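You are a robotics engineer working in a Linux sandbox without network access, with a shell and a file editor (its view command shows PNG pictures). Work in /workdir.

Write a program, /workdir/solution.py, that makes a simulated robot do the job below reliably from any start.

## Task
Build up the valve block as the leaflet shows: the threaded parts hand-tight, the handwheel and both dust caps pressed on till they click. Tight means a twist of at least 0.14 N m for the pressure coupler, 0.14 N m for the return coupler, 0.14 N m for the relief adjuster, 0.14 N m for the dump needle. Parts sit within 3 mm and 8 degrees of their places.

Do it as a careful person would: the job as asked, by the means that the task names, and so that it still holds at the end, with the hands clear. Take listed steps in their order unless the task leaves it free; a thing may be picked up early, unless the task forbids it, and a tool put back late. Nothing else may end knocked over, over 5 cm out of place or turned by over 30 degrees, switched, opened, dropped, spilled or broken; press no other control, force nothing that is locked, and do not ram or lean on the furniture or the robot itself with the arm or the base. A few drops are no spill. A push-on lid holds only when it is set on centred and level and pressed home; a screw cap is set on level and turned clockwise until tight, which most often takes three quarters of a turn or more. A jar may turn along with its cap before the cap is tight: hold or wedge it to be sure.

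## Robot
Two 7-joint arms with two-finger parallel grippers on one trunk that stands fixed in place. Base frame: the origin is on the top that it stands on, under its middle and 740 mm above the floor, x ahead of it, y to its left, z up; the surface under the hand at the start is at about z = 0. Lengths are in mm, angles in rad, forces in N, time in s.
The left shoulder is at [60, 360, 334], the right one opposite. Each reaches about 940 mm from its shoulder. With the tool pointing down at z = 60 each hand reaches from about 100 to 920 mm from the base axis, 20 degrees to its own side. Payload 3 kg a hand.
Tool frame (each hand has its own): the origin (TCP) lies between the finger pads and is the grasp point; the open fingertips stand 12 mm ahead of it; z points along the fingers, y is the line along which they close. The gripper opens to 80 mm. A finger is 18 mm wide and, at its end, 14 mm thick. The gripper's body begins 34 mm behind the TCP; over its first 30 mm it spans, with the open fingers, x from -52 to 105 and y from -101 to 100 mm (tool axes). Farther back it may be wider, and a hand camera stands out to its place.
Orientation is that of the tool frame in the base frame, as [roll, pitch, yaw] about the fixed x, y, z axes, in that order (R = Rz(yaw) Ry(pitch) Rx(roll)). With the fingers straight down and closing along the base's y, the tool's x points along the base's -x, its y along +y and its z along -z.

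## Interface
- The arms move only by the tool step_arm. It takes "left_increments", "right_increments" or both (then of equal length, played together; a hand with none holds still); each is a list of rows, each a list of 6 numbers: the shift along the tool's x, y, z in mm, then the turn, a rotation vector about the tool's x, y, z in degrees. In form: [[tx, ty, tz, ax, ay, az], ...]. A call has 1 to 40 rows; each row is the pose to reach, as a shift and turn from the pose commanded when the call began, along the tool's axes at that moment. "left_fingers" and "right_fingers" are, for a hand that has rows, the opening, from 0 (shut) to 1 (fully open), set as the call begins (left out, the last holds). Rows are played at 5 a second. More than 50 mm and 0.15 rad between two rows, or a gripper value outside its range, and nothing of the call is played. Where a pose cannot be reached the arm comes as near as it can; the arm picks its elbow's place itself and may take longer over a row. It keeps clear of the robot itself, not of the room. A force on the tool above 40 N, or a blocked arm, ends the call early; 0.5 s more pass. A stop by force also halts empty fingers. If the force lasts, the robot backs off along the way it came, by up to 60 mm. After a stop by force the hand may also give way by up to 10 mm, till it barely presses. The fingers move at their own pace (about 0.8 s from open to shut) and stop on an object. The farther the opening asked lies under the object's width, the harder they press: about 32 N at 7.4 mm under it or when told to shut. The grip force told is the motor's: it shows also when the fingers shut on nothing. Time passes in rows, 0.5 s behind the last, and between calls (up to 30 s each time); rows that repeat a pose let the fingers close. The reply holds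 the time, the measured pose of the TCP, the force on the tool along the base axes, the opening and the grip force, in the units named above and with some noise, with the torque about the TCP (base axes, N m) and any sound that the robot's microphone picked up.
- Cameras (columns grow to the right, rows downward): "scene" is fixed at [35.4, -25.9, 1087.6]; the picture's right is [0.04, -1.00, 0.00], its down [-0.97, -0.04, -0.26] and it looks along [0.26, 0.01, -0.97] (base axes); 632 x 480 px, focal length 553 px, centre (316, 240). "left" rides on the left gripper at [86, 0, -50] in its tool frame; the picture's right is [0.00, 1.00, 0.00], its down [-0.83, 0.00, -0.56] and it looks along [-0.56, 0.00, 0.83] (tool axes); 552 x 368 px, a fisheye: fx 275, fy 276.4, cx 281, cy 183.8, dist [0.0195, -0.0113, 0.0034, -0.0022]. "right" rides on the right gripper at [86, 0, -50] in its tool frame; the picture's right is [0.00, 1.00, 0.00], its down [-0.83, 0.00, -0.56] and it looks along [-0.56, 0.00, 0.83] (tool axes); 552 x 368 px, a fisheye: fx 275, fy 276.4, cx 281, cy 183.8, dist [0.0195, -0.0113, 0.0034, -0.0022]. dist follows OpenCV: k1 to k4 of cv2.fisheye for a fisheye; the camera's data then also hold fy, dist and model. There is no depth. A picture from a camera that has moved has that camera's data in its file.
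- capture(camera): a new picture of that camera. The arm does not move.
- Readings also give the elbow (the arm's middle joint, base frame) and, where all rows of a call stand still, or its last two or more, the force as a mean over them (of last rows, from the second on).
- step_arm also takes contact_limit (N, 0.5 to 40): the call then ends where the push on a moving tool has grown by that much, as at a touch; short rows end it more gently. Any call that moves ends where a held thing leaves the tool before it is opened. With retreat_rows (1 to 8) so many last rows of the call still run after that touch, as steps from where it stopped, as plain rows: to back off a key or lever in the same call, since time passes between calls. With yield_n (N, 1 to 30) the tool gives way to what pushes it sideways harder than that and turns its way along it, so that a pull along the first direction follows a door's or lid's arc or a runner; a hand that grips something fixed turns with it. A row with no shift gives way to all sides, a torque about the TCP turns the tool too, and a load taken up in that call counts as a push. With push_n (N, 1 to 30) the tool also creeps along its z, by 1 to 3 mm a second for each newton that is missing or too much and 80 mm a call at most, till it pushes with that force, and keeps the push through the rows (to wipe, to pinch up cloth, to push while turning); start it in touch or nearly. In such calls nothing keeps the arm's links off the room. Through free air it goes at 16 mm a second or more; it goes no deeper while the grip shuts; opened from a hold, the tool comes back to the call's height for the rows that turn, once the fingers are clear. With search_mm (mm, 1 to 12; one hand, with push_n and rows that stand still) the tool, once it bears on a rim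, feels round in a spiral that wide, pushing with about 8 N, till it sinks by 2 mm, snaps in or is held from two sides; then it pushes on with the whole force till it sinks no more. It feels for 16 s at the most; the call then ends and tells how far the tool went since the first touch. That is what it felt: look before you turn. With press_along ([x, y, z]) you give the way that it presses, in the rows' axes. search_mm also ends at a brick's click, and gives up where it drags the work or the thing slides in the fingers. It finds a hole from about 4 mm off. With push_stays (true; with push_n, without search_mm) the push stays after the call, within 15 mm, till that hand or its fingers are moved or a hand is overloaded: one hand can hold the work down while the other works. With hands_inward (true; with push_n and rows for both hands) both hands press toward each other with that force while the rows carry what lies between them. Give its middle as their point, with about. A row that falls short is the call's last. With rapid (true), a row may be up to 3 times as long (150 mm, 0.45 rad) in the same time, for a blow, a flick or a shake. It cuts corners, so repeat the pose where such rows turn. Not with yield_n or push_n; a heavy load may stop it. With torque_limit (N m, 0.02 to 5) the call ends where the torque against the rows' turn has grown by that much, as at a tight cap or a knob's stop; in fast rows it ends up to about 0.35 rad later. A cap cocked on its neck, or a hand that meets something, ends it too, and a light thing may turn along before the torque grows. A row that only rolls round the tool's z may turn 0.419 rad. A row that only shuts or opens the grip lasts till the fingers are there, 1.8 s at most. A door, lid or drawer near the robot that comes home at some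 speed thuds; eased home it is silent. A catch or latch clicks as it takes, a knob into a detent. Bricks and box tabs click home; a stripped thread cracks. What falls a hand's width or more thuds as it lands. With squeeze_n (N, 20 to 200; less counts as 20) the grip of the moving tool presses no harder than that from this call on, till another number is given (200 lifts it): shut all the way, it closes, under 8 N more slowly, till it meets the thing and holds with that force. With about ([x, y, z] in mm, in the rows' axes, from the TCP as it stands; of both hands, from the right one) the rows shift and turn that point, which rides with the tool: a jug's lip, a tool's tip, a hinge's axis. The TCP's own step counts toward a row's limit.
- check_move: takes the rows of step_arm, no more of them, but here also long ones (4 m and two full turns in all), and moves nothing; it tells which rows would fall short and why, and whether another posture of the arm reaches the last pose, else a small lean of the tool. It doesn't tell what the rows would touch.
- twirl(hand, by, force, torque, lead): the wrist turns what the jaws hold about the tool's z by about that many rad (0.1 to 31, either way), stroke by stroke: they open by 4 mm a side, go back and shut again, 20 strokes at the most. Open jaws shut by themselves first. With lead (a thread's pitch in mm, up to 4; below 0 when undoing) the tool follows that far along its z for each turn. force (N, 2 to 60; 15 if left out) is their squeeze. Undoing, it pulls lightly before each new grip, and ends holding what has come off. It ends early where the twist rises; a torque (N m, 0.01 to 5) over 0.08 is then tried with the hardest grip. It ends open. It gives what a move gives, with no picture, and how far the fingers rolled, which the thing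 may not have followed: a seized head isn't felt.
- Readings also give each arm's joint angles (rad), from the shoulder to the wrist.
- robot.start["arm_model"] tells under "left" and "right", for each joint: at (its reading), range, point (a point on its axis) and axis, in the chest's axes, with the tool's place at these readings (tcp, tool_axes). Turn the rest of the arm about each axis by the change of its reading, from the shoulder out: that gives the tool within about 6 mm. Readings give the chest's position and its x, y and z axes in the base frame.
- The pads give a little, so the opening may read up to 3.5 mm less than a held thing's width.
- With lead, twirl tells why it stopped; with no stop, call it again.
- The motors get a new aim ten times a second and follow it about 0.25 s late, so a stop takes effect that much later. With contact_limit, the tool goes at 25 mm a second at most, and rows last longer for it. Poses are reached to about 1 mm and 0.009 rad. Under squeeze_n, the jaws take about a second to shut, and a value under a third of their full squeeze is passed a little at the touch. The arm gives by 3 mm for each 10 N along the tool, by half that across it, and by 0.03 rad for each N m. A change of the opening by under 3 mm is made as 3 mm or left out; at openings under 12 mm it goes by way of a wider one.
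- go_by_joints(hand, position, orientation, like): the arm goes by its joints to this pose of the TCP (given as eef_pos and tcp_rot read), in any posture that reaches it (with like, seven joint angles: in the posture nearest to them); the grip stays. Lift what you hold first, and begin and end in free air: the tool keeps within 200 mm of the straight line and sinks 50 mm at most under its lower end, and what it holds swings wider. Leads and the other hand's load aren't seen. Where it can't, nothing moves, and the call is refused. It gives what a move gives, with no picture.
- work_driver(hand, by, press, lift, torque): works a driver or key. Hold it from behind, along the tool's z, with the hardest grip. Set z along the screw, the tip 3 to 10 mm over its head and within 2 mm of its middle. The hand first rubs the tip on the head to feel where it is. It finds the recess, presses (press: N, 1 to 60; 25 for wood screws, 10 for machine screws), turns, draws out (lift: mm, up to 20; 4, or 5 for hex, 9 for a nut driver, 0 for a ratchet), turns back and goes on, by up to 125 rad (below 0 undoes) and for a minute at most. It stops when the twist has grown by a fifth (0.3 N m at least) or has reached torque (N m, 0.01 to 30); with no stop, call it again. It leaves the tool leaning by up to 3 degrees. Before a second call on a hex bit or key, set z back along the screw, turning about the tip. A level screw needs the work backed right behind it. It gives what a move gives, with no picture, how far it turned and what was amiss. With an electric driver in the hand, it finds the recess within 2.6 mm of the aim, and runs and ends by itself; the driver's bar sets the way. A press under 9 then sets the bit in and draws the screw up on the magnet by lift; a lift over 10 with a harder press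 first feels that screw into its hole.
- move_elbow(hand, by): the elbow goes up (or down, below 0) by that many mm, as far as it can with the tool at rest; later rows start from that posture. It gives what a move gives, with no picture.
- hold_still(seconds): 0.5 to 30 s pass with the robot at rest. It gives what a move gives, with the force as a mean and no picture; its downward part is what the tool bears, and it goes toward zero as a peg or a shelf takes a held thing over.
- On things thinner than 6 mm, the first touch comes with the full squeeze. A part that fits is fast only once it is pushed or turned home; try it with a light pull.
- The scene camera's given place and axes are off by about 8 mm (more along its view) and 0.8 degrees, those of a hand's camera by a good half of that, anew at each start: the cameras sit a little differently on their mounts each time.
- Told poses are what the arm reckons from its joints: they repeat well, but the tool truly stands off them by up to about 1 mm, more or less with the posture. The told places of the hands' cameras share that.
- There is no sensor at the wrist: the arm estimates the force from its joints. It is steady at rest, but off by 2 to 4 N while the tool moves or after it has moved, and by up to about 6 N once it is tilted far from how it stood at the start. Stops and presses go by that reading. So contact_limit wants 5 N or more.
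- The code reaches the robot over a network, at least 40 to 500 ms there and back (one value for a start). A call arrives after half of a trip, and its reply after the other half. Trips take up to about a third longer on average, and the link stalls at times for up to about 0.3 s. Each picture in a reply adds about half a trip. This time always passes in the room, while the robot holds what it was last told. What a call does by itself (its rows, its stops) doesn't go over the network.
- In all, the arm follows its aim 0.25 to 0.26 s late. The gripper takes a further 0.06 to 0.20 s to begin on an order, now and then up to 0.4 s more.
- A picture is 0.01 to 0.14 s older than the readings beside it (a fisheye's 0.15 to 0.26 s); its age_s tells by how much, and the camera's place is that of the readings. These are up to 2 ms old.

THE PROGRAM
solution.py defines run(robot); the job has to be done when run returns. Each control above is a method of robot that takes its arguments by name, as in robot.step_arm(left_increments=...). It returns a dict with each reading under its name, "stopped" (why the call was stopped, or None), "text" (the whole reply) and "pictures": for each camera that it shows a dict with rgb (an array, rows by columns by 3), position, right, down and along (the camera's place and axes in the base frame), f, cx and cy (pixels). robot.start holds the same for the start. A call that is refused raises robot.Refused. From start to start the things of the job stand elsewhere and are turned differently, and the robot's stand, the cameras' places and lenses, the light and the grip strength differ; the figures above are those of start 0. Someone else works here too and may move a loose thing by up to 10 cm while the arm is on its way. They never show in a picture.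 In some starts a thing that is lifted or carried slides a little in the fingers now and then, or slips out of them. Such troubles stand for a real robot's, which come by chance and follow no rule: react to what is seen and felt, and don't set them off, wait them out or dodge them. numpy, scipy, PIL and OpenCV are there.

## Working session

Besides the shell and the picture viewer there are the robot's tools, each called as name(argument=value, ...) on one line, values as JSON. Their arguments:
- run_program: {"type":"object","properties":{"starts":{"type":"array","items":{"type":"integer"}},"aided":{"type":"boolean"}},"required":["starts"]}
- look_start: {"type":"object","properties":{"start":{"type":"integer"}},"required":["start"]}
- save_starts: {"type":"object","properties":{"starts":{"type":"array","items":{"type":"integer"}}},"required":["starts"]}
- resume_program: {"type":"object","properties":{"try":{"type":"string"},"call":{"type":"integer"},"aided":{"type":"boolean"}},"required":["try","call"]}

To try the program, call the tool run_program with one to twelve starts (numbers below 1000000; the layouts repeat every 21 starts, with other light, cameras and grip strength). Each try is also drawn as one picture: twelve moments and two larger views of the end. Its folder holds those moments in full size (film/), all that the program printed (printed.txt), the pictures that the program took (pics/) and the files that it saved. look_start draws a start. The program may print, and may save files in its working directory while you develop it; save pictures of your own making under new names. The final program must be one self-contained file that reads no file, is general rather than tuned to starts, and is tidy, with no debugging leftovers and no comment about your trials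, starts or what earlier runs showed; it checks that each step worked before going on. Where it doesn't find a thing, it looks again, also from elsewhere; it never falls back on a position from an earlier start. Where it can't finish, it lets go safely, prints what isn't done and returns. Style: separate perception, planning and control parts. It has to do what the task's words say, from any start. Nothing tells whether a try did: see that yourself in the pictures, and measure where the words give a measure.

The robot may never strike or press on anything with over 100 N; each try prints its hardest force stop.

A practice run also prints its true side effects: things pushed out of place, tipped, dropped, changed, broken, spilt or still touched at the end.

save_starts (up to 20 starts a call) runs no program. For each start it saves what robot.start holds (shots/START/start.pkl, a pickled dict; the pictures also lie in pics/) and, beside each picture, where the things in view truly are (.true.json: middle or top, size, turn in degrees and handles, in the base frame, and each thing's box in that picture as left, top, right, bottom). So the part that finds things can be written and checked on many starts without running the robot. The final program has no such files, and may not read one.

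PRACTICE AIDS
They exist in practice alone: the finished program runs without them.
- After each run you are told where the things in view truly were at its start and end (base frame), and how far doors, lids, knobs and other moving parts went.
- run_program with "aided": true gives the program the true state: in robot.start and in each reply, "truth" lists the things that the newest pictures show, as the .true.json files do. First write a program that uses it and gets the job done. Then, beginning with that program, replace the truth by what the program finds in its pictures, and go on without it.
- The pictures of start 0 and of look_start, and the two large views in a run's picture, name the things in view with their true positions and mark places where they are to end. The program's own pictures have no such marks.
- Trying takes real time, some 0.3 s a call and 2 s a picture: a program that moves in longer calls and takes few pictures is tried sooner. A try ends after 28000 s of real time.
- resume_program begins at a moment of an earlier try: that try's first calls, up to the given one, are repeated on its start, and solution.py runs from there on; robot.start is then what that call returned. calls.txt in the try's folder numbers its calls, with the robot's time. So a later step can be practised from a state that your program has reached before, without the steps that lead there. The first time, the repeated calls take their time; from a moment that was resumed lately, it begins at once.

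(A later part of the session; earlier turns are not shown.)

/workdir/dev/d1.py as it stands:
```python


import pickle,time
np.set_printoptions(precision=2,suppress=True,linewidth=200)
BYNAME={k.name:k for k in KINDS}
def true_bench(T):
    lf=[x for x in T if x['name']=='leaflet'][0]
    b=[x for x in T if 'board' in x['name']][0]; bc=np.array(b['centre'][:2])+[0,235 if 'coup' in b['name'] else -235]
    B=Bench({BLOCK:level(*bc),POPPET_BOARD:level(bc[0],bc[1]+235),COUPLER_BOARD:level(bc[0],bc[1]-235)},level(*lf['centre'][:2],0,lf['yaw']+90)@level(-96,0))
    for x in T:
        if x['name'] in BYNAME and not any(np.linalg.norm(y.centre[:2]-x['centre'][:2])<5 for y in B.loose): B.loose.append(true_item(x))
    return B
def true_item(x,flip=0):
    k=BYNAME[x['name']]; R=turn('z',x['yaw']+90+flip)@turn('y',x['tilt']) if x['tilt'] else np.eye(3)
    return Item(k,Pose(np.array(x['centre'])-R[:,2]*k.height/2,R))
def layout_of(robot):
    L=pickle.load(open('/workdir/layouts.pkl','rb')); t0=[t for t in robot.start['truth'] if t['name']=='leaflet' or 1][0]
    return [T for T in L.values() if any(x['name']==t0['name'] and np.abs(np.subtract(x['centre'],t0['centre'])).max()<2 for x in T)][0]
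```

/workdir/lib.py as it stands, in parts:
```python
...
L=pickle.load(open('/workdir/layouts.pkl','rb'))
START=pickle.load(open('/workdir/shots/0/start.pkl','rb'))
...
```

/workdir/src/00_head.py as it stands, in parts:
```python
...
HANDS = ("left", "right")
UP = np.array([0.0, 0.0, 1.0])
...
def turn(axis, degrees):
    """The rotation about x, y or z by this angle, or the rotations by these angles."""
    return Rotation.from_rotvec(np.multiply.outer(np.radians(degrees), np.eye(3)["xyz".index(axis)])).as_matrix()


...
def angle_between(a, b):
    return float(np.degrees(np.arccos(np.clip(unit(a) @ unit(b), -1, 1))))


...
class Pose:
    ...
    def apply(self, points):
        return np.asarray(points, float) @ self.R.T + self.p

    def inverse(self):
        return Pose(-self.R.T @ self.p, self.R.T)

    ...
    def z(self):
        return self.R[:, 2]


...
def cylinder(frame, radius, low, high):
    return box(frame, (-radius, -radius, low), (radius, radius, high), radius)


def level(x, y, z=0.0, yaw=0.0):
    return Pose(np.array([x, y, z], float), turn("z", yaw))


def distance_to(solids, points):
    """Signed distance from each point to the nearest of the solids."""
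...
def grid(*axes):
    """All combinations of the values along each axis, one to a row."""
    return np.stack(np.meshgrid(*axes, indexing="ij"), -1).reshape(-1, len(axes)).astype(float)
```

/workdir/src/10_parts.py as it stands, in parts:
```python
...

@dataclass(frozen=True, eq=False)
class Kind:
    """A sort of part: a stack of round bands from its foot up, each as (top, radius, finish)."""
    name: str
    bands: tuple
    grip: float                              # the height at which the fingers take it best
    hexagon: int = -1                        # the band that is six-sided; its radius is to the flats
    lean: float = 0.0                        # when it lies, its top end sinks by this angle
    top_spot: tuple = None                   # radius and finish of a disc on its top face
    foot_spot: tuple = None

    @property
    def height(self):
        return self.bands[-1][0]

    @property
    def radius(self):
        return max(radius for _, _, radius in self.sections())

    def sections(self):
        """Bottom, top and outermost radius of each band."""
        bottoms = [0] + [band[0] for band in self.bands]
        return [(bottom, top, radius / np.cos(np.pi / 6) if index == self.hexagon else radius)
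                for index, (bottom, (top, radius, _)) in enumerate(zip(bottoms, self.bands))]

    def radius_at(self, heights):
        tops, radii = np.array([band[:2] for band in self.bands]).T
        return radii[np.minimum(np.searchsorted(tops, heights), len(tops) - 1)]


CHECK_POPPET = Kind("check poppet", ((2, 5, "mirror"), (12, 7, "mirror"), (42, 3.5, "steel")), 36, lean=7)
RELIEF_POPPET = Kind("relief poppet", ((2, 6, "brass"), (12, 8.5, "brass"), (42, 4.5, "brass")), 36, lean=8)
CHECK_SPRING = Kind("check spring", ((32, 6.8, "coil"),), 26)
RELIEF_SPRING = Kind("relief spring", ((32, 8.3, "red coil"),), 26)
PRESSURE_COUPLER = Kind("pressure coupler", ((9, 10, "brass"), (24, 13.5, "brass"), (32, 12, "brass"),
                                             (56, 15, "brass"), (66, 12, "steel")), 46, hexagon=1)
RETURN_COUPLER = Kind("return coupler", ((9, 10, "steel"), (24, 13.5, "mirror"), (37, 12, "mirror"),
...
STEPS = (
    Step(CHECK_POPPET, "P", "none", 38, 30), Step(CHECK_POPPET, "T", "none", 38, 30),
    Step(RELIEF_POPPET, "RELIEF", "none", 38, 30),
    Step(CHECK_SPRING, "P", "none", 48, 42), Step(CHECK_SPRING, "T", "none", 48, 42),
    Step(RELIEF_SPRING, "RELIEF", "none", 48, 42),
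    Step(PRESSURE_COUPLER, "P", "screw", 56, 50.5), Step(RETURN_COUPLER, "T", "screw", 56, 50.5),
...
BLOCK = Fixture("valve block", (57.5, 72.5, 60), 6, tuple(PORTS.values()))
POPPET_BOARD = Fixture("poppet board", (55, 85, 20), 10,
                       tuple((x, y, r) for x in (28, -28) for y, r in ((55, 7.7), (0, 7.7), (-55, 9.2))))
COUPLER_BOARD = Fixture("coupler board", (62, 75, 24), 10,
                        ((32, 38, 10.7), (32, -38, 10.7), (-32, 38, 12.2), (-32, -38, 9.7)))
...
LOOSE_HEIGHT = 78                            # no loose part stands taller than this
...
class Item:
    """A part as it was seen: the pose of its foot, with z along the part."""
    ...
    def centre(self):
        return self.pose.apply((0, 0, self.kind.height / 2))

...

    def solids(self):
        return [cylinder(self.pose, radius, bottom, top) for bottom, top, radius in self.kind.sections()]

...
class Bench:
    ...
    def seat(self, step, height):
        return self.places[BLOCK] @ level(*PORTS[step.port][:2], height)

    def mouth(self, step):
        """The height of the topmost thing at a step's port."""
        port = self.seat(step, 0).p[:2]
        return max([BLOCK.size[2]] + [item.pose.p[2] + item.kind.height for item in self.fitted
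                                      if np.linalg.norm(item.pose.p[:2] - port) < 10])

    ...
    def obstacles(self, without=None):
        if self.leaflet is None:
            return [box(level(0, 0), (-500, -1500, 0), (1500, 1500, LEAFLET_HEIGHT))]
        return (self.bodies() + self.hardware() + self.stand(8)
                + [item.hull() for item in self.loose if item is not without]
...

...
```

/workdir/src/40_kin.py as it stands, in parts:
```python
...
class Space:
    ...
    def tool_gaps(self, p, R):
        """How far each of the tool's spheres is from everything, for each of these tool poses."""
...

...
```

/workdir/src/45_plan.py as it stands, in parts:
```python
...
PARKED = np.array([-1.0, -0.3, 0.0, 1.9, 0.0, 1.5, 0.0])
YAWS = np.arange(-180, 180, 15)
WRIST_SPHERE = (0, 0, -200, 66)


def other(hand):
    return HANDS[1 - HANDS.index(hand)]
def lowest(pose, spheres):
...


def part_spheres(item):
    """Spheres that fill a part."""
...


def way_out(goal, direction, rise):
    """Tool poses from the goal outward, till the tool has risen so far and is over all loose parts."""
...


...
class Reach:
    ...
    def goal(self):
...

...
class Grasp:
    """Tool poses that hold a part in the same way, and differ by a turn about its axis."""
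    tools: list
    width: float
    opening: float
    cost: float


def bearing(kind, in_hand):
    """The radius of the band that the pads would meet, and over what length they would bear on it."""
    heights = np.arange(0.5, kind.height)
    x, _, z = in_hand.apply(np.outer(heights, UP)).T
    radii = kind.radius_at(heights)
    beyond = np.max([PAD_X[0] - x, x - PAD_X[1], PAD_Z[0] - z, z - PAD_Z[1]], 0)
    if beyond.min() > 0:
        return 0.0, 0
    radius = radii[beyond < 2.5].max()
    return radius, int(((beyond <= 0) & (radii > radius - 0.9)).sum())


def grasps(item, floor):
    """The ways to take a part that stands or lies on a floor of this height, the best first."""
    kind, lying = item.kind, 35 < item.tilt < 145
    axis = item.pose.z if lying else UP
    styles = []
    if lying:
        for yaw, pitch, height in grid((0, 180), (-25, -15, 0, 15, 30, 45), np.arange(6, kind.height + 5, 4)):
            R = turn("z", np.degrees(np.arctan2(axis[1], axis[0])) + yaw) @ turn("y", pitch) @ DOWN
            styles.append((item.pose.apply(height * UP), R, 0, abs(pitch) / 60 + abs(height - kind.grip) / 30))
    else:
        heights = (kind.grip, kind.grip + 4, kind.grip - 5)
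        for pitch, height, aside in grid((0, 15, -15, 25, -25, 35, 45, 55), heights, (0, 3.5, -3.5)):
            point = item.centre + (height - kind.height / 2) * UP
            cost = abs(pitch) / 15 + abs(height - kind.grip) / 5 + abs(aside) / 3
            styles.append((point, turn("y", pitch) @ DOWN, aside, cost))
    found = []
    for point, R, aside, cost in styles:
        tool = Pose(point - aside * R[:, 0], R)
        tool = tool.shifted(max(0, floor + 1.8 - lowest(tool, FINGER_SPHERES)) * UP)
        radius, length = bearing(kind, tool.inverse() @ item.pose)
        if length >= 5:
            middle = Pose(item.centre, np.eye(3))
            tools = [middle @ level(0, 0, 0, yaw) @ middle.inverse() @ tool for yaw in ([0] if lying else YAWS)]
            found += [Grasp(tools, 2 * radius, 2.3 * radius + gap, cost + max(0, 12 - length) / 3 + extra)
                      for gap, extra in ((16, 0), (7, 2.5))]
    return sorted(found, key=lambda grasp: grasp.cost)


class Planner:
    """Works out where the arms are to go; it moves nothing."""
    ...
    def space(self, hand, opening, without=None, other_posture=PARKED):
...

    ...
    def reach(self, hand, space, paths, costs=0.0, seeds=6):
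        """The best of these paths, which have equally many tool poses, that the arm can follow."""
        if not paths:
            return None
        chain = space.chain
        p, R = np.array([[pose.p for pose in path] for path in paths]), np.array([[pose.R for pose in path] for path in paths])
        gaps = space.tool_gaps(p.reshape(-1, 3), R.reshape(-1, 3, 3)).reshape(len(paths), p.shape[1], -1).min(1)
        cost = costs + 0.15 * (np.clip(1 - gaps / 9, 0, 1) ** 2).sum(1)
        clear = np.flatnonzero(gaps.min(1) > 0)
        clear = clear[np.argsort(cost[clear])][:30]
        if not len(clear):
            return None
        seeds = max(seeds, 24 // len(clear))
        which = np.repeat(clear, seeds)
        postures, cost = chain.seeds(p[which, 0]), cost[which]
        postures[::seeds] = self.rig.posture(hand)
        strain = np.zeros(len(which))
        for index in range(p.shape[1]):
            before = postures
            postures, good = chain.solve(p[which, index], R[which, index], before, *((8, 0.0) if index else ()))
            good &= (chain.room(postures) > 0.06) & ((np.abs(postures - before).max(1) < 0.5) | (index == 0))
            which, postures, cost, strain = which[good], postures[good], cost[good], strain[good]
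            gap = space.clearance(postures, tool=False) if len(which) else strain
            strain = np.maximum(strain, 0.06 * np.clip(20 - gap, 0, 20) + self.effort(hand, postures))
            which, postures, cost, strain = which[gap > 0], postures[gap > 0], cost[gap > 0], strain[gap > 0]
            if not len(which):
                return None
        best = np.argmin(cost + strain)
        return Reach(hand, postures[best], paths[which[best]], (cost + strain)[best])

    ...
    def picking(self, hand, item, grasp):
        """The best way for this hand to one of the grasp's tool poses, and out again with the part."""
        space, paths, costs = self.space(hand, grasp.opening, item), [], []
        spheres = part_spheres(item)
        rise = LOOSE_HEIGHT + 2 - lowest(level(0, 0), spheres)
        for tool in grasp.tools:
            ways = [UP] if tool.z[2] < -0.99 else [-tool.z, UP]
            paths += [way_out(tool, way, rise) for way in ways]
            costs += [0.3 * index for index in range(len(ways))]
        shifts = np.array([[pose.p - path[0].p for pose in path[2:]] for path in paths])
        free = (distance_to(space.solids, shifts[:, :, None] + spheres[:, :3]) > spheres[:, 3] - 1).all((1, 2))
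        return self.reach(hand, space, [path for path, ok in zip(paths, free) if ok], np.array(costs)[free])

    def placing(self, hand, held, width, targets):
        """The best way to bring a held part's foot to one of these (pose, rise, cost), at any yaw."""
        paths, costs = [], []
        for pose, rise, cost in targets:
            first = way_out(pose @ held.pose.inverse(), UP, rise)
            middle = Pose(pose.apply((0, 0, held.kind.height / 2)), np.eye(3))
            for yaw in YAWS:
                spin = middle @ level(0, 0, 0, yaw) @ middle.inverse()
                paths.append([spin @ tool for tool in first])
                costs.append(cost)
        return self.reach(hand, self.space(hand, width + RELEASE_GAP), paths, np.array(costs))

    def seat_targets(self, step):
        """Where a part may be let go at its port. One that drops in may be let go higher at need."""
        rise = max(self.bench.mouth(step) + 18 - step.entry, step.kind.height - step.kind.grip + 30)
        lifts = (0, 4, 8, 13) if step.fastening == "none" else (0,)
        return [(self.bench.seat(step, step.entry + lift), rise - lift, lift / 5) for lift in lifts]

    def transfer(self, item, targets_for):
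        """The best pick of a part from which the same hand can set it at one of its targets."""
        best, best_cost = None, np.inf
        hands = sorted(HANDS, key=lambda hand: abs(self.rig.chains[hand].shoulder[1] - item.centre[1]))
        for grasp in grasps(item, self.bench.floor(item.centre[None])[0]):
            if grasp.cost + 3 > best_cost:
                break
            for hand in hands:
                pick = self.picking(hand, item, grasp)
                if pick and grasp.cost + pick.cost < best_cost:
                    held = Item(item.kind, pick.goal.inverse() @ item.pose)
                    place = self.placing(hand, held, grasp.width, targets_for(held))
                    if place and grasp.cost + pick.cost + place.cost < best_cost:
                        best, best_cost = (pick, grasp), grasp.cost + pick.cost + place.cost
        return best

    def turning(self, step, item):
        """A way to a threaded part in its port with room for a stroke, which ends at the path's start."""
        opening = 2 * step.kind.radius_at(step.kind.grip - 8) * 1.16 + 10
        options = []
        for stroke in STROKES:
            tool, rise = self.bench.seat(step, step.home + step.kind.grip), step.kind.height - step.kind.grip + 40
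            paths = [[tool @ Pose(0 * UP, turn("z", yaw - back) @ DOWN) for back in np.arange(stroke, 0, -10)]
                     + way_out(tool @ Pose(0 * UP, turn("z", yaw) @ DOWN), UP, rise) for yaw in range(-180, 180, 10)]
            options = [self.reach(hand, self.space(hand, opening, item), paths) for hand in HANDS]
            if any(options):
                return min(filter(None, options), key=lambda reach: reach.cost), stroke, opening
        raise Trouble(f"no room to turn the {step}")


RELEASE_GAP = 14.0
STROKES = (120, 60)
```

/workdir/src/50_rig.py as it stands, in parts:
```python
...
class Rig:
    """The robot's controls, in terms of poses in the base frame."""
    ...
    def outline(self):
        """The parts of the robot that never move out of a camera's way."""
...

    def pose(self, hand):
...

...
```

View /workdir/v/a.png

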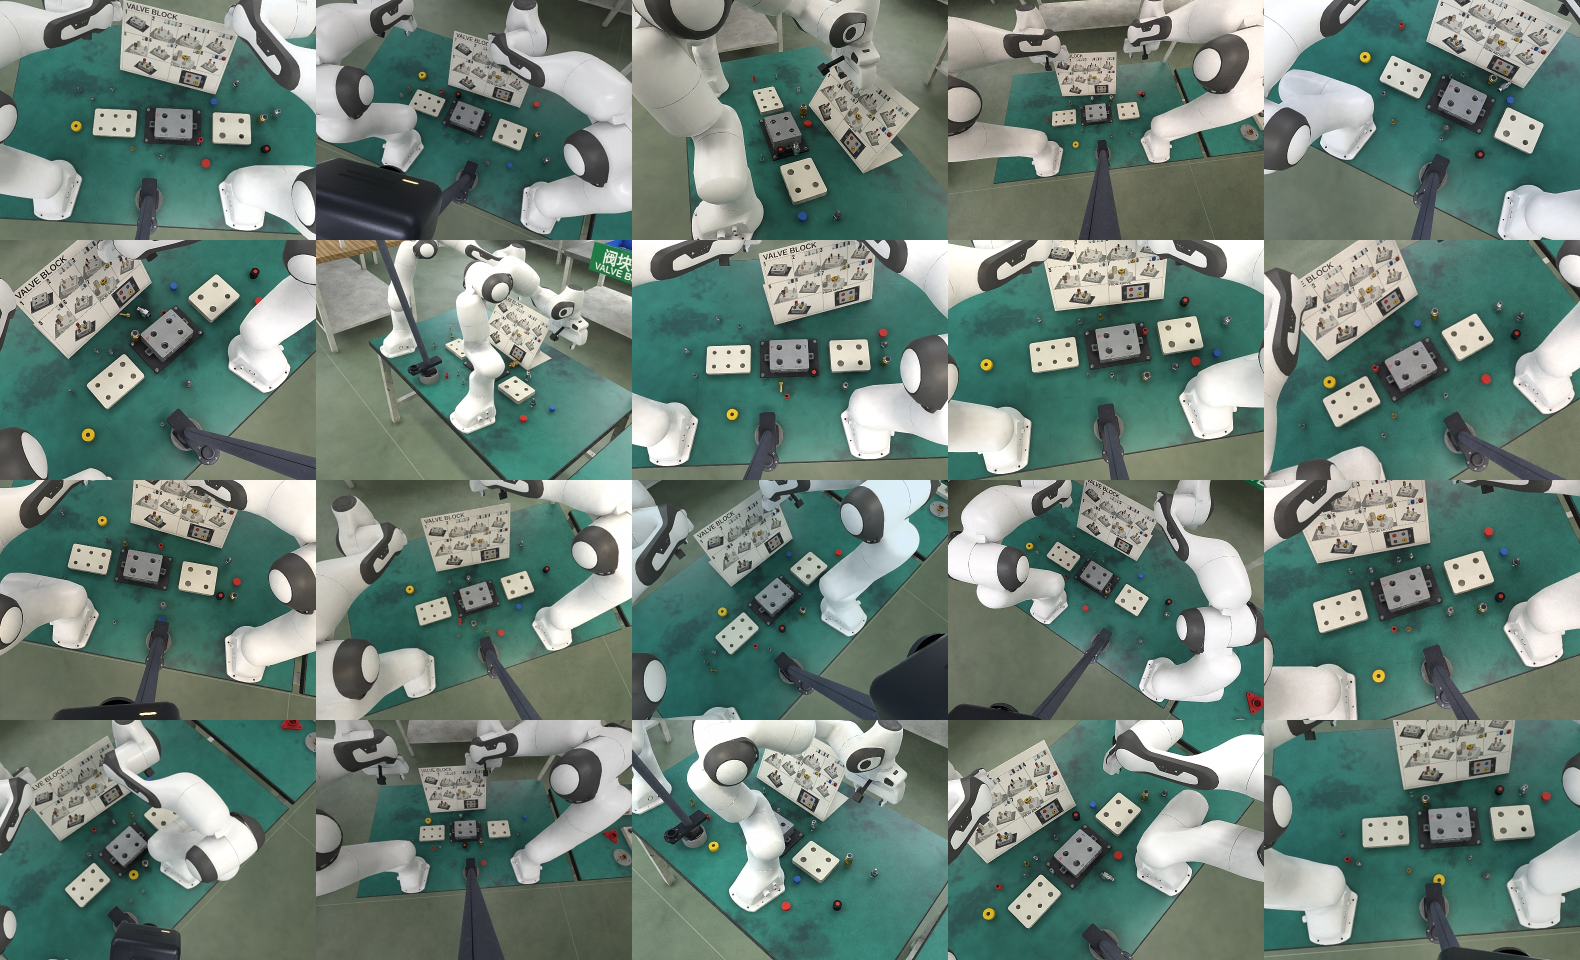

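```bash
cd /workdir; python - <<'E'
s=open('/workdir/src/10_parts.py').read()
s=s.replace('''    foot_spot: tuple = None
''','''    foot_spot: tuple = None
    reversible: bool = False                 # both its ends are alike
''')
s=s.replace('''(32, 6.8, "coil"),), 26)''','''(32, 6.8, "coil"),), 26, reversible=True)''').replace('''(32, 8.3, "red coil"),), 26)''','''(32, 8.3, "red coil"),), 26, reversible=True)''')
s=s.replace('''        return radii[np.minimum(np.searchsorted(tops, heights), len(tops) - 1)]
''','''        return radii[np.minimum(np.searchsorted(tops, heights), len(tops) - 1)]

    def resting(self, floor_point, yaw, tilt):
        """Its pose when it rests with its middle over this point, tilted so far towards this yaw."""
        R = turn("z", yaw) @ turn("y", tilt)
        ends = np.array([section[:2] for section in self.sections()]) - self.height / 2
        depth = (np.array([[band[1]] for band in self.bands]) * np.hypot(*R[:2, 2]) - ends * R[2, 2]).max()
        return Pose(floor_point + depth * UP - R[:, 2] * self.height / 2, R)
''')
s=s.replace('''    def solids(self):
        return [cylinder(self.pose''','''    def reversed(self):
        return Item(self.kind, self.pose @ Pose(self.kind.height * UP, turn("y", 180)), self.match)

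    def solids(self):
        return [cylinder(self.pose''')
open('/workdir/src/10_parts.py','w').write(s)

s=open('/workdir/src/45_plan.py').read()
s=s.replace('''WRIST_SPHERE = (0, 0, -200, 66)
''','''WRIST_SPHERE = (0, 0, -200, 66)
RELEASE_GAP = 14.0                           # how much the fingers open to let go
STROKES = (120, 60)                          # these bring the pads back onto a hexagon's flats
''').replace('''

RELEASE_GAP = 14.0
STROKES = (120, 60)
''','')
s=s.replace('''    """Tool poses that hold a part in the same way, and differ by a turn about its axis."""
    tools: list''','''    """Tool poses that hold a part in the same way, and differ by a turn about its axis."""
    part: Item
    tools: list''')
s=s.replace("Grasp(tools, 2","Grasp(item, tools, 2")
s=s.replace('''that stands or lies on a floor of this height, the best first."""''','''that stands or lies on a floor of this height."""''')
s=s.replace("    return sorted(found, key=lambda grasp: grasp.cost)\n","    return found\n")
s=s.replace("heights = (kind.grip, kind.grip + 4, kind.grip - 5)","heights = np.array([0, 4, 8, 11, -5]) + kind.grip")
s=s.replace("heights, (0, 3.5, -3.5)):","heights, (0, 3.5, -3.5, 6, -6)):")
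a=s.index("    def placing("); b=s.index("    def turning(")
s=s[:a]+'''    def placing(self, hand, held, width, targets):
        """The best way to bring a held part to one of the targets, turned to any yaw."""
        away = held.pose.R.T @ UP
        in_hand = held.pose @ level(0, 0, 0, np.degrees(np.arctan2(away[1] * (abs(away[0]) > 0.2), away[0])))
        paths, costs = [], []
        for target in targets:
            first = way_out(target.pose @ in_hand.inverse(), UP, target.rise)
            middle = Pose(Item(held.kind, target.pose).centre, np.eye(3))
            for yaw in YAWS:
                spin = middle @ level(0, 0, 0, yaw) @ middle.inverse()
                paths.append([spin @ tool for tool in first])
                costs.append(target.cost + (spin @ target.pose).z[0] + np.hypot(*target.pose.z[:2]))
        return self.reach(hand, self.space(hand, width + RELEASE_GAP), paths, np.array(costs))

    def seat_targets(self, step):
        """Where a part may be let go at its port. One that drops in may be let go higher at need."""
        rise = max(self.bench.mouth(step) + 18 - step.entry, step.kind.height - step.kind.grip + 30)
        lifts = (0, 4, 8, 13) if step.fastening == "none" else (0,)
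        return [Target(self.bench.seat(step, step.entry + lift), rise - lift, lift / 5) for lift in lifts]

    def free_targets(self, kind, tilt, avoid):
        """Roomy places to set a part down and take it anew, away from a place that did not serve."""
        spots = grid(range(300, 541, 30), range(-600, 601, 30), (0,))
        room = distance_to(self.rig.outline() + self.bench.obstacles(), spots + 10 * UP)
        far = np.linalg.norm(spots - self.bench.places[BLOCK].p, axis=1)
        cost = np.clip(110 - room, 0, None) / 20 + far / 300 + 9 * (np.linalg.norm(spots - avoid, axis=1) < 50)
        chosen = []
        for _ in range(3):
            chosen.append(Target(kind.resting(spots[cost.argmin()] + UP, 0, tilt), LOOSE_HEIGHT, cost.min()))
            cost = cost + 9 * (np.linalg.norm(spots - spots[cost.argmin()], axis=1) < 120)
        return chosen

    def board_targets(self, kind, tilt):
        """Places near the boards' edges, where the hand can come in lower than on the bench."""
        return [Target(kind.resting(self.bench.places[board].apply((x, y, board.size[2] + 1)), 0, tilt), LOOSE_HEIGHT, 2)
                for board in (POPPET_BOARD, COUPLER_BOARD)
                for x, y in ((0, board.size[1] - 16), (0, 16 - board.size[1]))]

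    def transfer(self, item, targets):
        """The best pick of a part from which the same hand can set it at one of the targets, or None."""
        best, best_cost, floor = None, np.inf, self.bench.floor(item.centre[None])[0]
        ends = [item, item.reversed()] if item.kind.reversible and item.tilt > 35 else [item]
        hands = sorted(HANDS, key=lambda hand: abs(self.rig.chains[hand].shoulder[1] - item.centre[1]))
        for grasp in sorted((grasp for end in ends for grasp in grasps(end, floor)), key=lambda grasp: grasp.cost):
            if grasp.cost + 3 > best_cost:
                break
            for hand in hands:
                pick = self.picking(hand, item, grasp)
                if pick and grasp.cost + pick.cost < best_cost:
                    held = Item(item.kind, pick.goal.inverse() @ grasp.part.pose)
                    place = self.placing(hand, held, grasp.width, targets)
                    if place and grasp.cost + pick.cost + place.cost < best_cost:
                        best, best_cost = Transfer(grasp, pick, targets), grasp.cost + pick.cost + place.cost
        return best

    def restaging(self, item):
        """A transfer that brings a part nearer to standing upright where both hands can get at it."""
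        kind, lying = item.kind, 90 + item.kind.lean
        if item.tilt < 35:
            return self.transfer(item, self.free_targets(kind, 0, item.centre))
        if item.tilt > 145:
            return self.transfer(item, self.free_targets(kind, lying, item.centre) + self.board_targets(kind, lying))
        return self.transfer(item, self.free_targets(kind, lying, item.centre))

'''+s[b:]
s=s.replace('''def bearing(''','''@dataclass
class Target:
    """A pose for a held part, and how far the hand is to rise from there."""
    pose: Pose
    rise: float
    cost: float


@dataclass
class Transfer:
    grasp: Grasp
    pick: Reach
    targets: list


def bearing(''')
s=s.replace('''        cost = costs + 0.15 * (np.clip(1 - gaps / 9, 0, 1) ** 2).sum(1)
''','''        cost = costs + 0.15 * (np.clip(1 - gaps / 9, 0, 1) ** 2).sum(1) + np.abs(p[:, 0, 1] - chain.shoulder[1]) / 900
''')
s=s.replace('''        space, paths, costs = self.space(hand, grasp.opening, item), [], []
        spheres = part_spheres(item)
        rise = LOOSE_HEIGHT + 2 - lowest(level(0, 0), spheres)
        for tool in grasp.tools:
''','''        space, paths, costs = self.space(hand, grasp.opening, item), [], []
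        gaps = space.tool_gaps(np.array([tool.p for tool in grasp.tools]), np.array([tool.R for tool in grasp.tools]))
        if gaps.min(1).max() <= 0:
            return None
        spheres = part_spheres(item)
        rise = LOOSE_HEIGHT + 2 - lowest(level(0, 0), spheres)
        for tool in (tool for tool, gap in zip(grasp.tools, gaps.min(1)) if gap > 0):
''')
open('/workdir/src/45_plan.py','w').write(s)
E
cat > t7.py <<'E'
from lib import *
exec(open('src/50_rig.py').read()); exec(open('dev/d1.py').read())
class Fake:
    start=START
def setup(l):
    rig=Rig(Fake); rig.reply=dict(START)
    for h in HANDS: rig.reply[h+'_joint angles']=PARKED
    bench=true_bench(L[l]); return rig,bench,Planner(rig,bench)
def chain(plan,step,item,always=False):
    bench=plan.bench; out=[]; t=time.time(); loud=always
    for k in range(4):
        r=plan.transfer(item,plan.seat_targets(step)); final=r is not None
        r=r or plan.restaging(item)
        if r is None: out.append('NONE'); loud=True; break
        pick,g=r.pick,r.grasp; held=Item(item.kind,pick.goal.inverse()@g.part.pose); pl=plan.placing(pick.hand,held,g.width,r.targets)
        if pl is None: out.append('flaky'); loud=True; continue
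        out.append(f"[{pick.hand} {angle_between(pick.goal.z,-UP):.0f}>{angle_between(pl.goal.z,-UP):.0f} c{g.cost:.1f} {pick.cost:.1f} {pl.cost:.1f} tcp{held.pose.inverse().p.round()} len{bearing(item.kind,held.pose)[1]} to{(pl.goal@held.pose).p.round()}]")
        loud|=g.cost>1.9 or pick.cost>4 or pl.cost>4 or not final or item.tilt>5
        if final: break
        bench.loose.remove(item); item=Item(item.kind,pl.goal@held.pose); item.pose.p[2]-=1; bench.loose.append(item)
    bench.loose.remove(item); t=time.time()-t
    return (' '.join(out)+f' {t:.1f}s') if loud or t>4 else None
if __name__=='__main__':
  for l in map(int,sys.argv[1:]):
    rig,bench,plan=setup(l)
    for step in STEPS:
        item=[i for i in bench.loose if i.kind is step.kind][0]
        if item.tilt:
            f=Item(item.kind,Pose(item.centre,np.eye(3))@level(0,0,0,180)@Pose(-item.centre,np.eye(3))@item.pose); bench.loose.remove(item); bench.loose.append(f)
            print(l,step,item.centre,'flipped',chain(plan,step,f)); bench.loose.append(item)
        s=chain(plan,step,item)
        if s: print(l,step,item.centre,round(item.tilt),s,flush=True)
        new=Item(step.kind,bench.seat(step,step.home)); bench.fitted.append(new)
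        if step.fastening=='screw':
            try: r,s,o=plan.turning(step,new)
            except Trouble as e: print(l,e)
E
cat src/00_head.py src/10_parts.py src/40_kin.py src/45_plan.py src/50_rig.py dev/d1.py dev/d2.py > solution.py
export OMP_NUM_THREADS=1; (python t7.py 0 1 2 3 4 5 6 7 8 9 10 > o1.txt 2>&1 &) ; python t7.py 11 12 13 14 15 16 17 18 19 20 > o2.txt 2>&1; sleep 20; cat o1.txt o2.txt
```

```text
1 check spring at P [264.  50.  26.] 0 NONE 3.5s
1 relief spring at RELIEF [195.  88.   8.] flipped [right 15>15 c0.2 2.1 3.1 tcp[ 7.  0. 26.] len17 to[ 464. -472.    9.]] [right 15>75 c0.4 1.9 1.0 tcp[ 7. -0. 30.] len13 to[262.   6.  48.]] 5.7s
1 relief spring at RELIEF [195.  88.   8.] 90 [right 15>15 c0.2 2.1 3.1 tcp[-7. -0. 26.] len17 to[ 464. -472.    9.]] [right 15>75 c0.4 1.9 1.0 tcp[-7.  0. 30.] len13 to[262.   6.  48.]] 5.9s
2 return coupler at T [ 228. -323.   28.] 0 [left 15>15 c2.0 1.8 0.7 tcp[ 0. -0. 39.] len9 to[318.  84.  56.]] 0.7s
2 dump needle at DUMP [108. -59.  28.] 0 [left 15>15 c2.0 1.0 1.7 tcp[-0. -0. 30.] len13 to[262.  84.  47.]] 0.8s
3 return coupler at T [ 192. -439.   28.] 0 [left 25>25 c3.5 2.3 1.1 tcp[ 3.  2. 38.] len10 to[ 318. -216.   56.]] 1.4s
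3 dump needle at DUMP [ 189. -540.   28.] 0 [right 25>25 c2.7 1.7 1.4 tcp[ 0. -0. 35.] len9 to[ 262. -216.   47.]] 2.5s
4 check spring at T [ 99. -42.  16.] 0 [right 25>25 c2.5 1.4 0.8 tcp[-0. -0. 30.] len14 to[ 318. -116.   48.]] 0.8s
4 dump needle at DUMP [ 343. -478.   28.] 0 [right 15>15 c2.0 0.9 1.6 tcp[ 0. -0. 30.] len13 to[ 262. -116.   47.]] 0.9s
5 relief spring at RELIEF [198. 366.  16.] 0 [left 45>45 c3.8 2.1 0.8 tcp[ 0.  0. 30.] len14 to[262. 256.  48.]] 3.4s
5 dump needle at DUMP [ 126. -173.   28.] 0 [left 15>15 c2.3 1.1 2.3 tcp[ 0.  0. 35.] len8 to[262. 184.  47.]] 2.2s
6 check spring at P [187. 425.  16.] 0 [left 45>45 c3.0 1.5 1.5 tcp[ 0.  0. 26.] len18 to[318.  56.  48.]] 3.0s
6 relief spring at RELIEF [285. 373.  16.] 0 [right 15>15 c1.0 2.1 1.9 tcp[ 0. -0. 26.] len16 to[262.  56.  52.]] 4.2s
6 dump needle at DUMP [ 111. -199.   28.] 0 [left 15>15 c2.0 1.5 1.2 tcp[-0.  0. 30.] len13 to[262. -16.  47.]] 0.4s
6 return dust cap at T [ 159. -421.   12.] 0 [right 55>55 c4.5 1.6 0.8 tcp[ 0. -0. 21.] len12 to[318. -16.  90.]] 0.8s
8 return coupler at T [ 423. -101.   13.] flipped NONE 1.3s
8 return coupler at T [ 423. -101.   13.] 97 [right 15>15 c2.9 1.9 2.2 tcp[-5. -0. 57.] len6 to[ 508. -300.   17.]] [right 15>82 c0.6 2.3 0.8 tcp[-4. -0. 49.] len16 to[318. -16.  56.]] 2.8s
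9 return coupler at T [ 105. -606.   28.] 0 [right 25>25 c2.3 1.5 1.6 tcp[-0.  0. 39.] len10 to[ 268. -266.   56.]] 1.4s
9 dump needle at DUMP [  50. -580.   28.] 0 [right 35>35 c3.0 1.2 2.2 tcp[ 0.  0. 35.] len10 to[ 212. -266.   47.]] 4.9s
9 no room to turn the dump needle at DUMP
10 check poppet at T [77. 35. 21.] 0 [right 35>35 c2.3 1.2 1.4 tcp[ 0.  0. 36.] len19 to[ 318. -216.   38.]] 0.7s
10 relief poppet at RELIEF [ 459. -130.    7.] flipped NONE 1.0s
10 relief poppet at RELIEF [ 459. -130.    7.] 98 NONE 1.0s
10 return coupler at T [ 419. -186.   13.] flipped [right 15>15 c0.9 1.4 2.4 tcp[-1.  0. 18.] len15 to[ 504. -436.   17.]] [right 15>82 c0.6 1.7 0.5 tcp[-4.  0. 49.] len16 to[ 318. -216.   56.]] 7.2s
10 return coupler at T [ 419. -186.   13.] 97 [right 15>15 c0.6 1.4 2.1 tcp[-4.  0. 49.] len14 to[ 508. -450.   17.]] [right 15>82 c0.6 2.3 0.5 tcp[-4. -0. 49.] len16 to[ 318. -216.   56.]] 5.7s
11 check poppet at P [247. 387.  21.] 0 [left 35>35 c2.3 1.5 1.6 tcp[-0.  0. 36.] len19 to[318.  56.  38.]] 4.1s
11 check poppet at T [355.  67.  31.] 0 [left 0>0 c2.0 2.0 1.0 tcp[ 4.  0. 40.] len13 to[318. -16.  38.]] 2.8s
11 dump needle at DUMP [ 243. -348.   28.] 0 [left 15>15 c2.0 1.5 1.2 tcp[ 0. -0. 30.] len13 to[262. -16.  47.]] 0.6s
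12 pressure coupler at P [ 424. -207.   15.] flipped [right 15>15 c1.3 1.4 2.5 tcp[-0.  0. 14.] len14 to[ 539. -436.   16.]] [right 0>90 c0.1 1.4 0.9 tcp[-0. -0. 50.] len14 to[318. -94.  56.]] 3.0s
12 pressure coupler at P [ 424. -207.   15.] 90 [right 15>15 c0.4 1.5 2.1 tcp[-0.  0. 50.] len15 to[ 543. -420.   16.]] [right 0>90 c0.1 1.2 0.9 tcp[ 0. -0. 50.] len15 to[318. -94.  56.]] 3.4s
12 relief adjuster at RELIEF [ 180. -165.   16.] flipped [left 0>90 c0.0 1.7 1.6 tcp[ 0.  0. 34.] len12 to[262. -94.  56.]] 0.7s
12 relief adjuster at RELIEF [ 180. -165.   16.] 90 [left 15>15 c0.2 1.8 2.2 tcp[-0.  0. 34.] len13 to[439. 270.  17.]] [right 15>75 c0.2 1.8 0.9 tcp[ 0. -0. 34.] len13 to[262. -94.  56.]] 15.6s
12 dump needle at DUMP [ 273. -495.   28.] 0 [right 25>25 c2.7 1.1 1.0 tcp[-0.  0. 35.] len9 to[ 262. -166.   47.]] 2.4s
13 relief poppet at RELIEF [116. 156.  21.] 0 [right 15>15 c1.0 1.1 3.2 tcp[ 0.  0. 36.] len16 to[ 212. -194.   42.]] 8.0s
13 check spring at P [ 332. -122.    7.] flipped [right 30>60 c0.5 1.9 2.1 tcp[-8. -0. 26.] len13 to[ 268. -194.   48.]] 8.8s
13 check spring at P [ 332. -122.    7.] 90 [right 30>60 c0.5 1.9 2.2 tcp[ 8.  0. 26.] len13 to[ 268. -194.   48.]] 9.1s
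13 relief spring at RELIEF [106.  36.  16.] 0 [left 35>35 c2.3 1.0 2.0 tcp[-0.  0. 26.] len19 to[ 212. -194.   48.]] 0.9s
13 dump needle at DUMP [ 337. -676.   28.] 0 [right 35>35 c3.0 0.5 2.3 tcp[-0.  0. 35.] len10 to[ 212. -266.   47.]] 4.1s
13 no room to turn the dump needle at DUMP
13 pressure dust cap at P [  16. -504.    9.] 0 [right 45>45 c3.0 1.9 0.5 tcp[-0.  0. 15.] len15 to[ 268. -194.  106.]] 1.5s
13 return dust cap at T [ 126. -464.   12.] 0 NONE 5.7s
14 relief poppet at RELIEF [177. -46.   7.] flipped [left 15>83 c0.6 2.6 4.9 tcp[-8.  0. 25.] len17 to[262. -44.  51.]] 3.5s
14 relief poppet at RELIEF [177. -46.   7.] 98 [left 15>15 c0.5 1.8 2.3 tcp[-9. -0. 29.] len13 to[471. 330.  11.]] [right 45>53 c1.8 3.1 1.7 tcp[-10.  -0.  37.] len9 to[262. -44.  38.]] 18.7s
14 return coupler at T [ 168. -284.   28.] 0 [left 25>25 c2.3 1.3 1.0 tcp[ 0. -0. 39.] len10 to[ 318. -116.   56.]] 0.5s
14 dump needle at DUMP [ 326. -452.   28.] 0 [right 15>15 c2.0 1.4 1.7 tcp[ 0.  0. 30.] len13 to[ 262. -116.   47.]] 0.9s
14 return dust cap at T [ 134. -496.   12.] 0 [right 35>35 c2.3 2.0 0.6 tcp[-0.  0. 17.] len19 to[ 318. -116.   90.]] 1.8s
15 return coupler at T [ 150. -190.   13.] flipped [right 30>30 c0.9 2.6 2.0 tcp[-5.  0. 49.] len14 to[ 508. -480.   17.]] [right 15>82 c0.6 2.1 0.5 tcp[-4. -0. 49.] len16 to[ 318. -216.   56.]] 9.3s
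15 return coupler at T [ 150. -190.   13.] 97 [right 30>30 c1.2 2.9 2.5 tcp[-1. -0. 18.] len15 to[ 500. -460.   17.]] [right 15>82 c0.6 1.4 0.5 tcp[-4. -0. 49.] len16 to[ 318. -216.   56.]] 11.9s
15 dump needle at DUMP [ 202. -608.   28.] 0 [right 25>25 c2.7 0.8 1.4 tcp[ 0. -0. 35.] len9 to[ 262. -216.   47.]] 2.3s
15 pressure dust cap at P [ 174. -280.    9.] 0 [right 15>15 c1.0 5.2 1.1 tcp[ 0.  0. 15.] len14 to[ 318. -144.  106.]] 1.7s
16 return coupler at T [ 313. -495.   28.] 0 [right 15>15 c2.0 1.4 0.7 tcp[ 0. -0. 39.] len9 to[ 318. -116.   56.]] 0.7s
16 dump needle at DUMP [ 174. -271.   28.] 0 [left 15>15 c2.0 2.1 1.4 tcp[-0. -0. 30.] len13 to[ 262. -116.   47.]] 0.7s
16 pressure dust cap at P [ 184. -352.    9.] 0 [right 15>15 c4.5 4.5 0.9 tcp[ 5. -3. 17.] len10 to[318. -44. 106.]] 1.4s
16 return dust cap at T [ 200. -435.   12.] 0 [right 35>35 c2.3 1.9 0.6 tcp[-0.  0. 17.] len19 to[ 318. -116.   90.]] 2.4s
17 dump needle at DUMP [  96. -193.   28.] 0 [left 15>15 c2.0 1.3 1.3 tcp[ 0. -0. 30.] len13 to[ 262. -116.   47.]] 0.5s
17 dump handwheel at DUMP [ 95. -26.   9.] 0 NONE 2.8s
Traceback (most recent call last):
  File "/workdir/t7.py", line 27, in <module>
    item=[i for i in bench.loose if i.kind is step.kind][0]
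         ~~~~~~~~~~~~~~~~~~~~~~~~~~~~~~~~~~~~~~~~~~~~~~~^^^
IndexError: list index out of range
```

```bash
cd /workdir; cat > t8.py <<'E'
from t7 import *
def prep(l,n):
    rig,bench,plan=setup(l)
    for step in STEPS[:n]:
        c=[i for i in bench.loose if i.kind is step.kind]
        if c: bench.loose.remove(c[0])
        bench.fitted.append(Item(step.kind,bench.seat(step,step.home)))
    return rig,bench,plan
def diag(l,n,flip=False):
    rig,bench,plan=prep(l,n); step=STEPS[n]; item=[i for i in bench.loose if i.kind is step.kind][0]
    if flip: item.pose=Pose(item.centre,np.eye(3))@level(0,0,0,180)@Pose(-item.centre,np.eye(3))@item.pose
    print('==',l,step,item.centre,'block',bench.places[BLOCK].p,'leaflet',bench.leaflet.p,[(i.kind.name,(i.centre-item.centre).round()) for i in bench.loose if 0<np.linalg.norm(i.centre-item.centre)<110]); out=[]
    for g in grasps(item,bench.floor(item.centre[None])[0]):
        sp=plan.space('left',g.opening,item); G=sp.tool_gaps(np.array([t.p for t in g.tools]),np.array([t.R for t in g.tools]))
        for t,gg in zip(g.tools,G): out.append((gg.min(),gg.argmin(),t,g,sp))
    out.sort(key=lambda a:-a[0]); seen=set()
    for m,k,t,g,sp in out:
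        key=(tuple(t.z.round(1)),tuple(t.R[:,0].round(1)))
        if key in seen: continue
        seen.add(key); c=t.apply(sp.tool_spheres[k,:3]); so=sp.solids[int(np.argmin([distance_to([s],c[None])[0] for s in sp.solids]))]
        g1=Grasp(g.part,[t],g.width,g.opening,0)
        print('  ',round(m,1),'sphere',sp.tool_spheres[k].round(),'solid',so.pose.p.round(),np.round(so.half),'z',t.z.round(2),'x',t.R[:,0].round(1),[(r:=plan.picking(h,item,g1)) and round(float(r.cost),1) for h in HANDS])
        if len(seen)>3: break
if __name__=='__main__':
    diag(1,3); diag(8,7,True); diag(10,2); diag(13,12); diag(17,10)
    print([ (l,[k.name for k in KINDS if sum(i.kind is k for i in true_bench(L[l]).loose)!=sum(s.kind is k for s in STEPS)]) for l in L if len(true_bench(L[l]).loose)!=13])
E
OMP_NUM_THREADS=1 python t8.py
```

```text
== 1 check spring at P [264.  50.  26.] block [290. -30.   0.] leaflet [484.53 -75.97   0.  ] [('relief spring', array([-69.,  38., -18.])), ('pressure coupler', array([-106.,  -26.,    7.]))]
   -1.5 sphere [-5. 20.  8.  4.] solid [290. -30.  24.] [14. 94. 14.] z [-0.    0.26 -0.97] x [-0.   1.   0.3] [None, None]
   -1.5 sphere [  5. -20.   8.   4.] solid [290. -30.  24.] [14. 94. 14.] z [ 0.    0.26 -0.97] x [-0.  -1.  -0.3] [None, None]
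   -2.0 sphere [ -5. -20.   8.   4.] solid [290. -30.  24.] [14. 94. 14.] z [ 0.  0. -1.] x [-0. -1.  0.] [None, None]
   -2.0 sphere [-5. 20.  8.  4.] solid [290. -30.  24.] [14. 94. 14.] z [ 0.  0. -1.] x [-0.  1.  0.] [None, None]
== 8 return coupler at T [ 423. -101.   13.] block [290.  20.   0.] leaflet [456.01  38.68   0.  ] [('return dust cap', array([-40., -40.,  -1.]))]
   -1.8 sphere [-38.   0. -74.  22.] solid [290.  20.  30.] [58. 72. 30.] z [ 0.42 -0.27 -0.87] x [ 0.7 -0.5  0.5] [None, None]
   -3.2 sphere [-38.   0. -57.  22.] solid [290.  20.  30.] [58. 72. 30.] z [ 0.22 -0.14 -0.97] x [ 0.8 -0.5  0.3] [None, None]
   -5.6 sphere [  0.  86. -50.  20.] solid [544.  37. 115.] [ 34. 218. 162.] z [-0.22  0.14 -0.97] x [-0.8  0.5  0.3] [None, None]
   -5.8 sphere [ 93.  -7. -62.  23.] solid [290.  20.  30.] [58. 72. 30.] z [ 0.  0. -1.] x [-0.8  0.5  0. ] [None, None]
== 10 relief poppet at RELIEF [ 459. -130.    7.] block [ 290. -180.    0.] leaflet [480.23 -81.7    0.  ] [('return coupler', array([-40., -56.,   6.]))]
   -3.4 sphere [  0. -86. -50.  20.] solid [568. -76. 115.] [ 34. 218. 162.] z [ 0.  0. -1.] x [-0.8 -0.6  0. ] [None, None]
   -5.8 sphere [  0. -86. -50.  20.] solid [568. -76. 115.] [ 34. 218. 162.] z [ 0.21  0.16 -0.97] x [-0.8 -0.6 -0.3] [None, None]
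   -6.9 sphere [ 93.  -7. -62.  23.] solid [ 419. -186.   13.] [16. 16. 28.] z [ 0.34  0.25 -0.91] x [-0.7 -0.5 -0.4] [None, None]
   -9.4 sphere [  0. -78. -88.  28.] solid [357. -95.  43.] [16. 16. 33.] z [ 0.4   0.3  -0.87] x [0.7 0.5 0.5] [None, None]
== 13 return dust cap at T [ 126. -464.   12.] block [ 240. -230.    0.] leaflet [ 432.01 -149.32    0.  ] []
   5.1 sphere [ 93.  -7. -62.  23.] solid [ 240. -465.   12.] [62. 75. 12.] z [-0.21  0.37 -0.91] x [ 0.5 -0.8 -0.4] [None, None]
   1.5 sphere [-5. 29.  8.  4.] solid [  -5. -360.    8.] [112. 119.  30.] z [-0.11  0.41 -0.91] x [ 0.2 -0.9 -0.4] [None, None]
   -0.1 sphere [ 93.  -7. -62.  23.] solid [ 240. -465.   12.] [62. 75. 12.] z [-0.37  0.21 -0.91] x [ 0.8 -0.5 -0.4] [None, None]
   -0.2 sphere [-38.   0. -57.  22.] solid [  60. -360.   45.] [88. 88. 67.] z [-0.3   0.3  -0.91] x [ 0.6 -0.6 -0.4] [None, None]
== 17 dump handwheel at DUMP [ 95. -26.   9.] block [290. -80.   0.] leaflet [ 479.53 -131.03    0.  ] []
   0.4 sphere [ 93.   7. -62.  23.] solid [ -8.   0. 106.] [88. 28. 10.] z [-0.82  0.   -0.57] x [-0.6  0.   0.8] [None, None]
   -0.2 sphere [ 93.  -7. -62.  23.] solid [ -8.   0. 106.] [88. 28. 10.] z [-0.79  0.21 -0.57] x [-0.6  0.1  0.8] [None, None]
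   -0.7 sphere [ 93.   7. -62.  23.] solid [ -8.   0. 106.] [88. 28. 10.] z [-0.79 -0.21 -0.57] x [-0.6 -0.1  0.8] [None, None]
   -1.2 sphere [ 93.  -7. -62.  23.] solid [ -8.   0. 106.] [88. 28. 10.] z [-0.71  0.41 -0.57] x [-0.5  0.3  0.8] [None, None]
[(17, ['return dust cap'])]
```

```bash
cd /workdir; sed -i 's/for g in grasps(item,bench.floor(item.centre\[None\])\[0\]):/for g in sorted(grasps(item,bench.floor(item.centre[None])[0]),key=lambda g:g.cost):/' dev/d2.py; sed -i "s/^import pickle,time/import pickle,time,os/" dev/d1.py; cat src/00_head.py src/10_parts.py src/40_kin.py src/45_plan.py src/50_rig.py dev/d1.py dev/d2.py > solution.py; env | grep -i -E "omp|blas|thread"; nproc
```

```text
2
```

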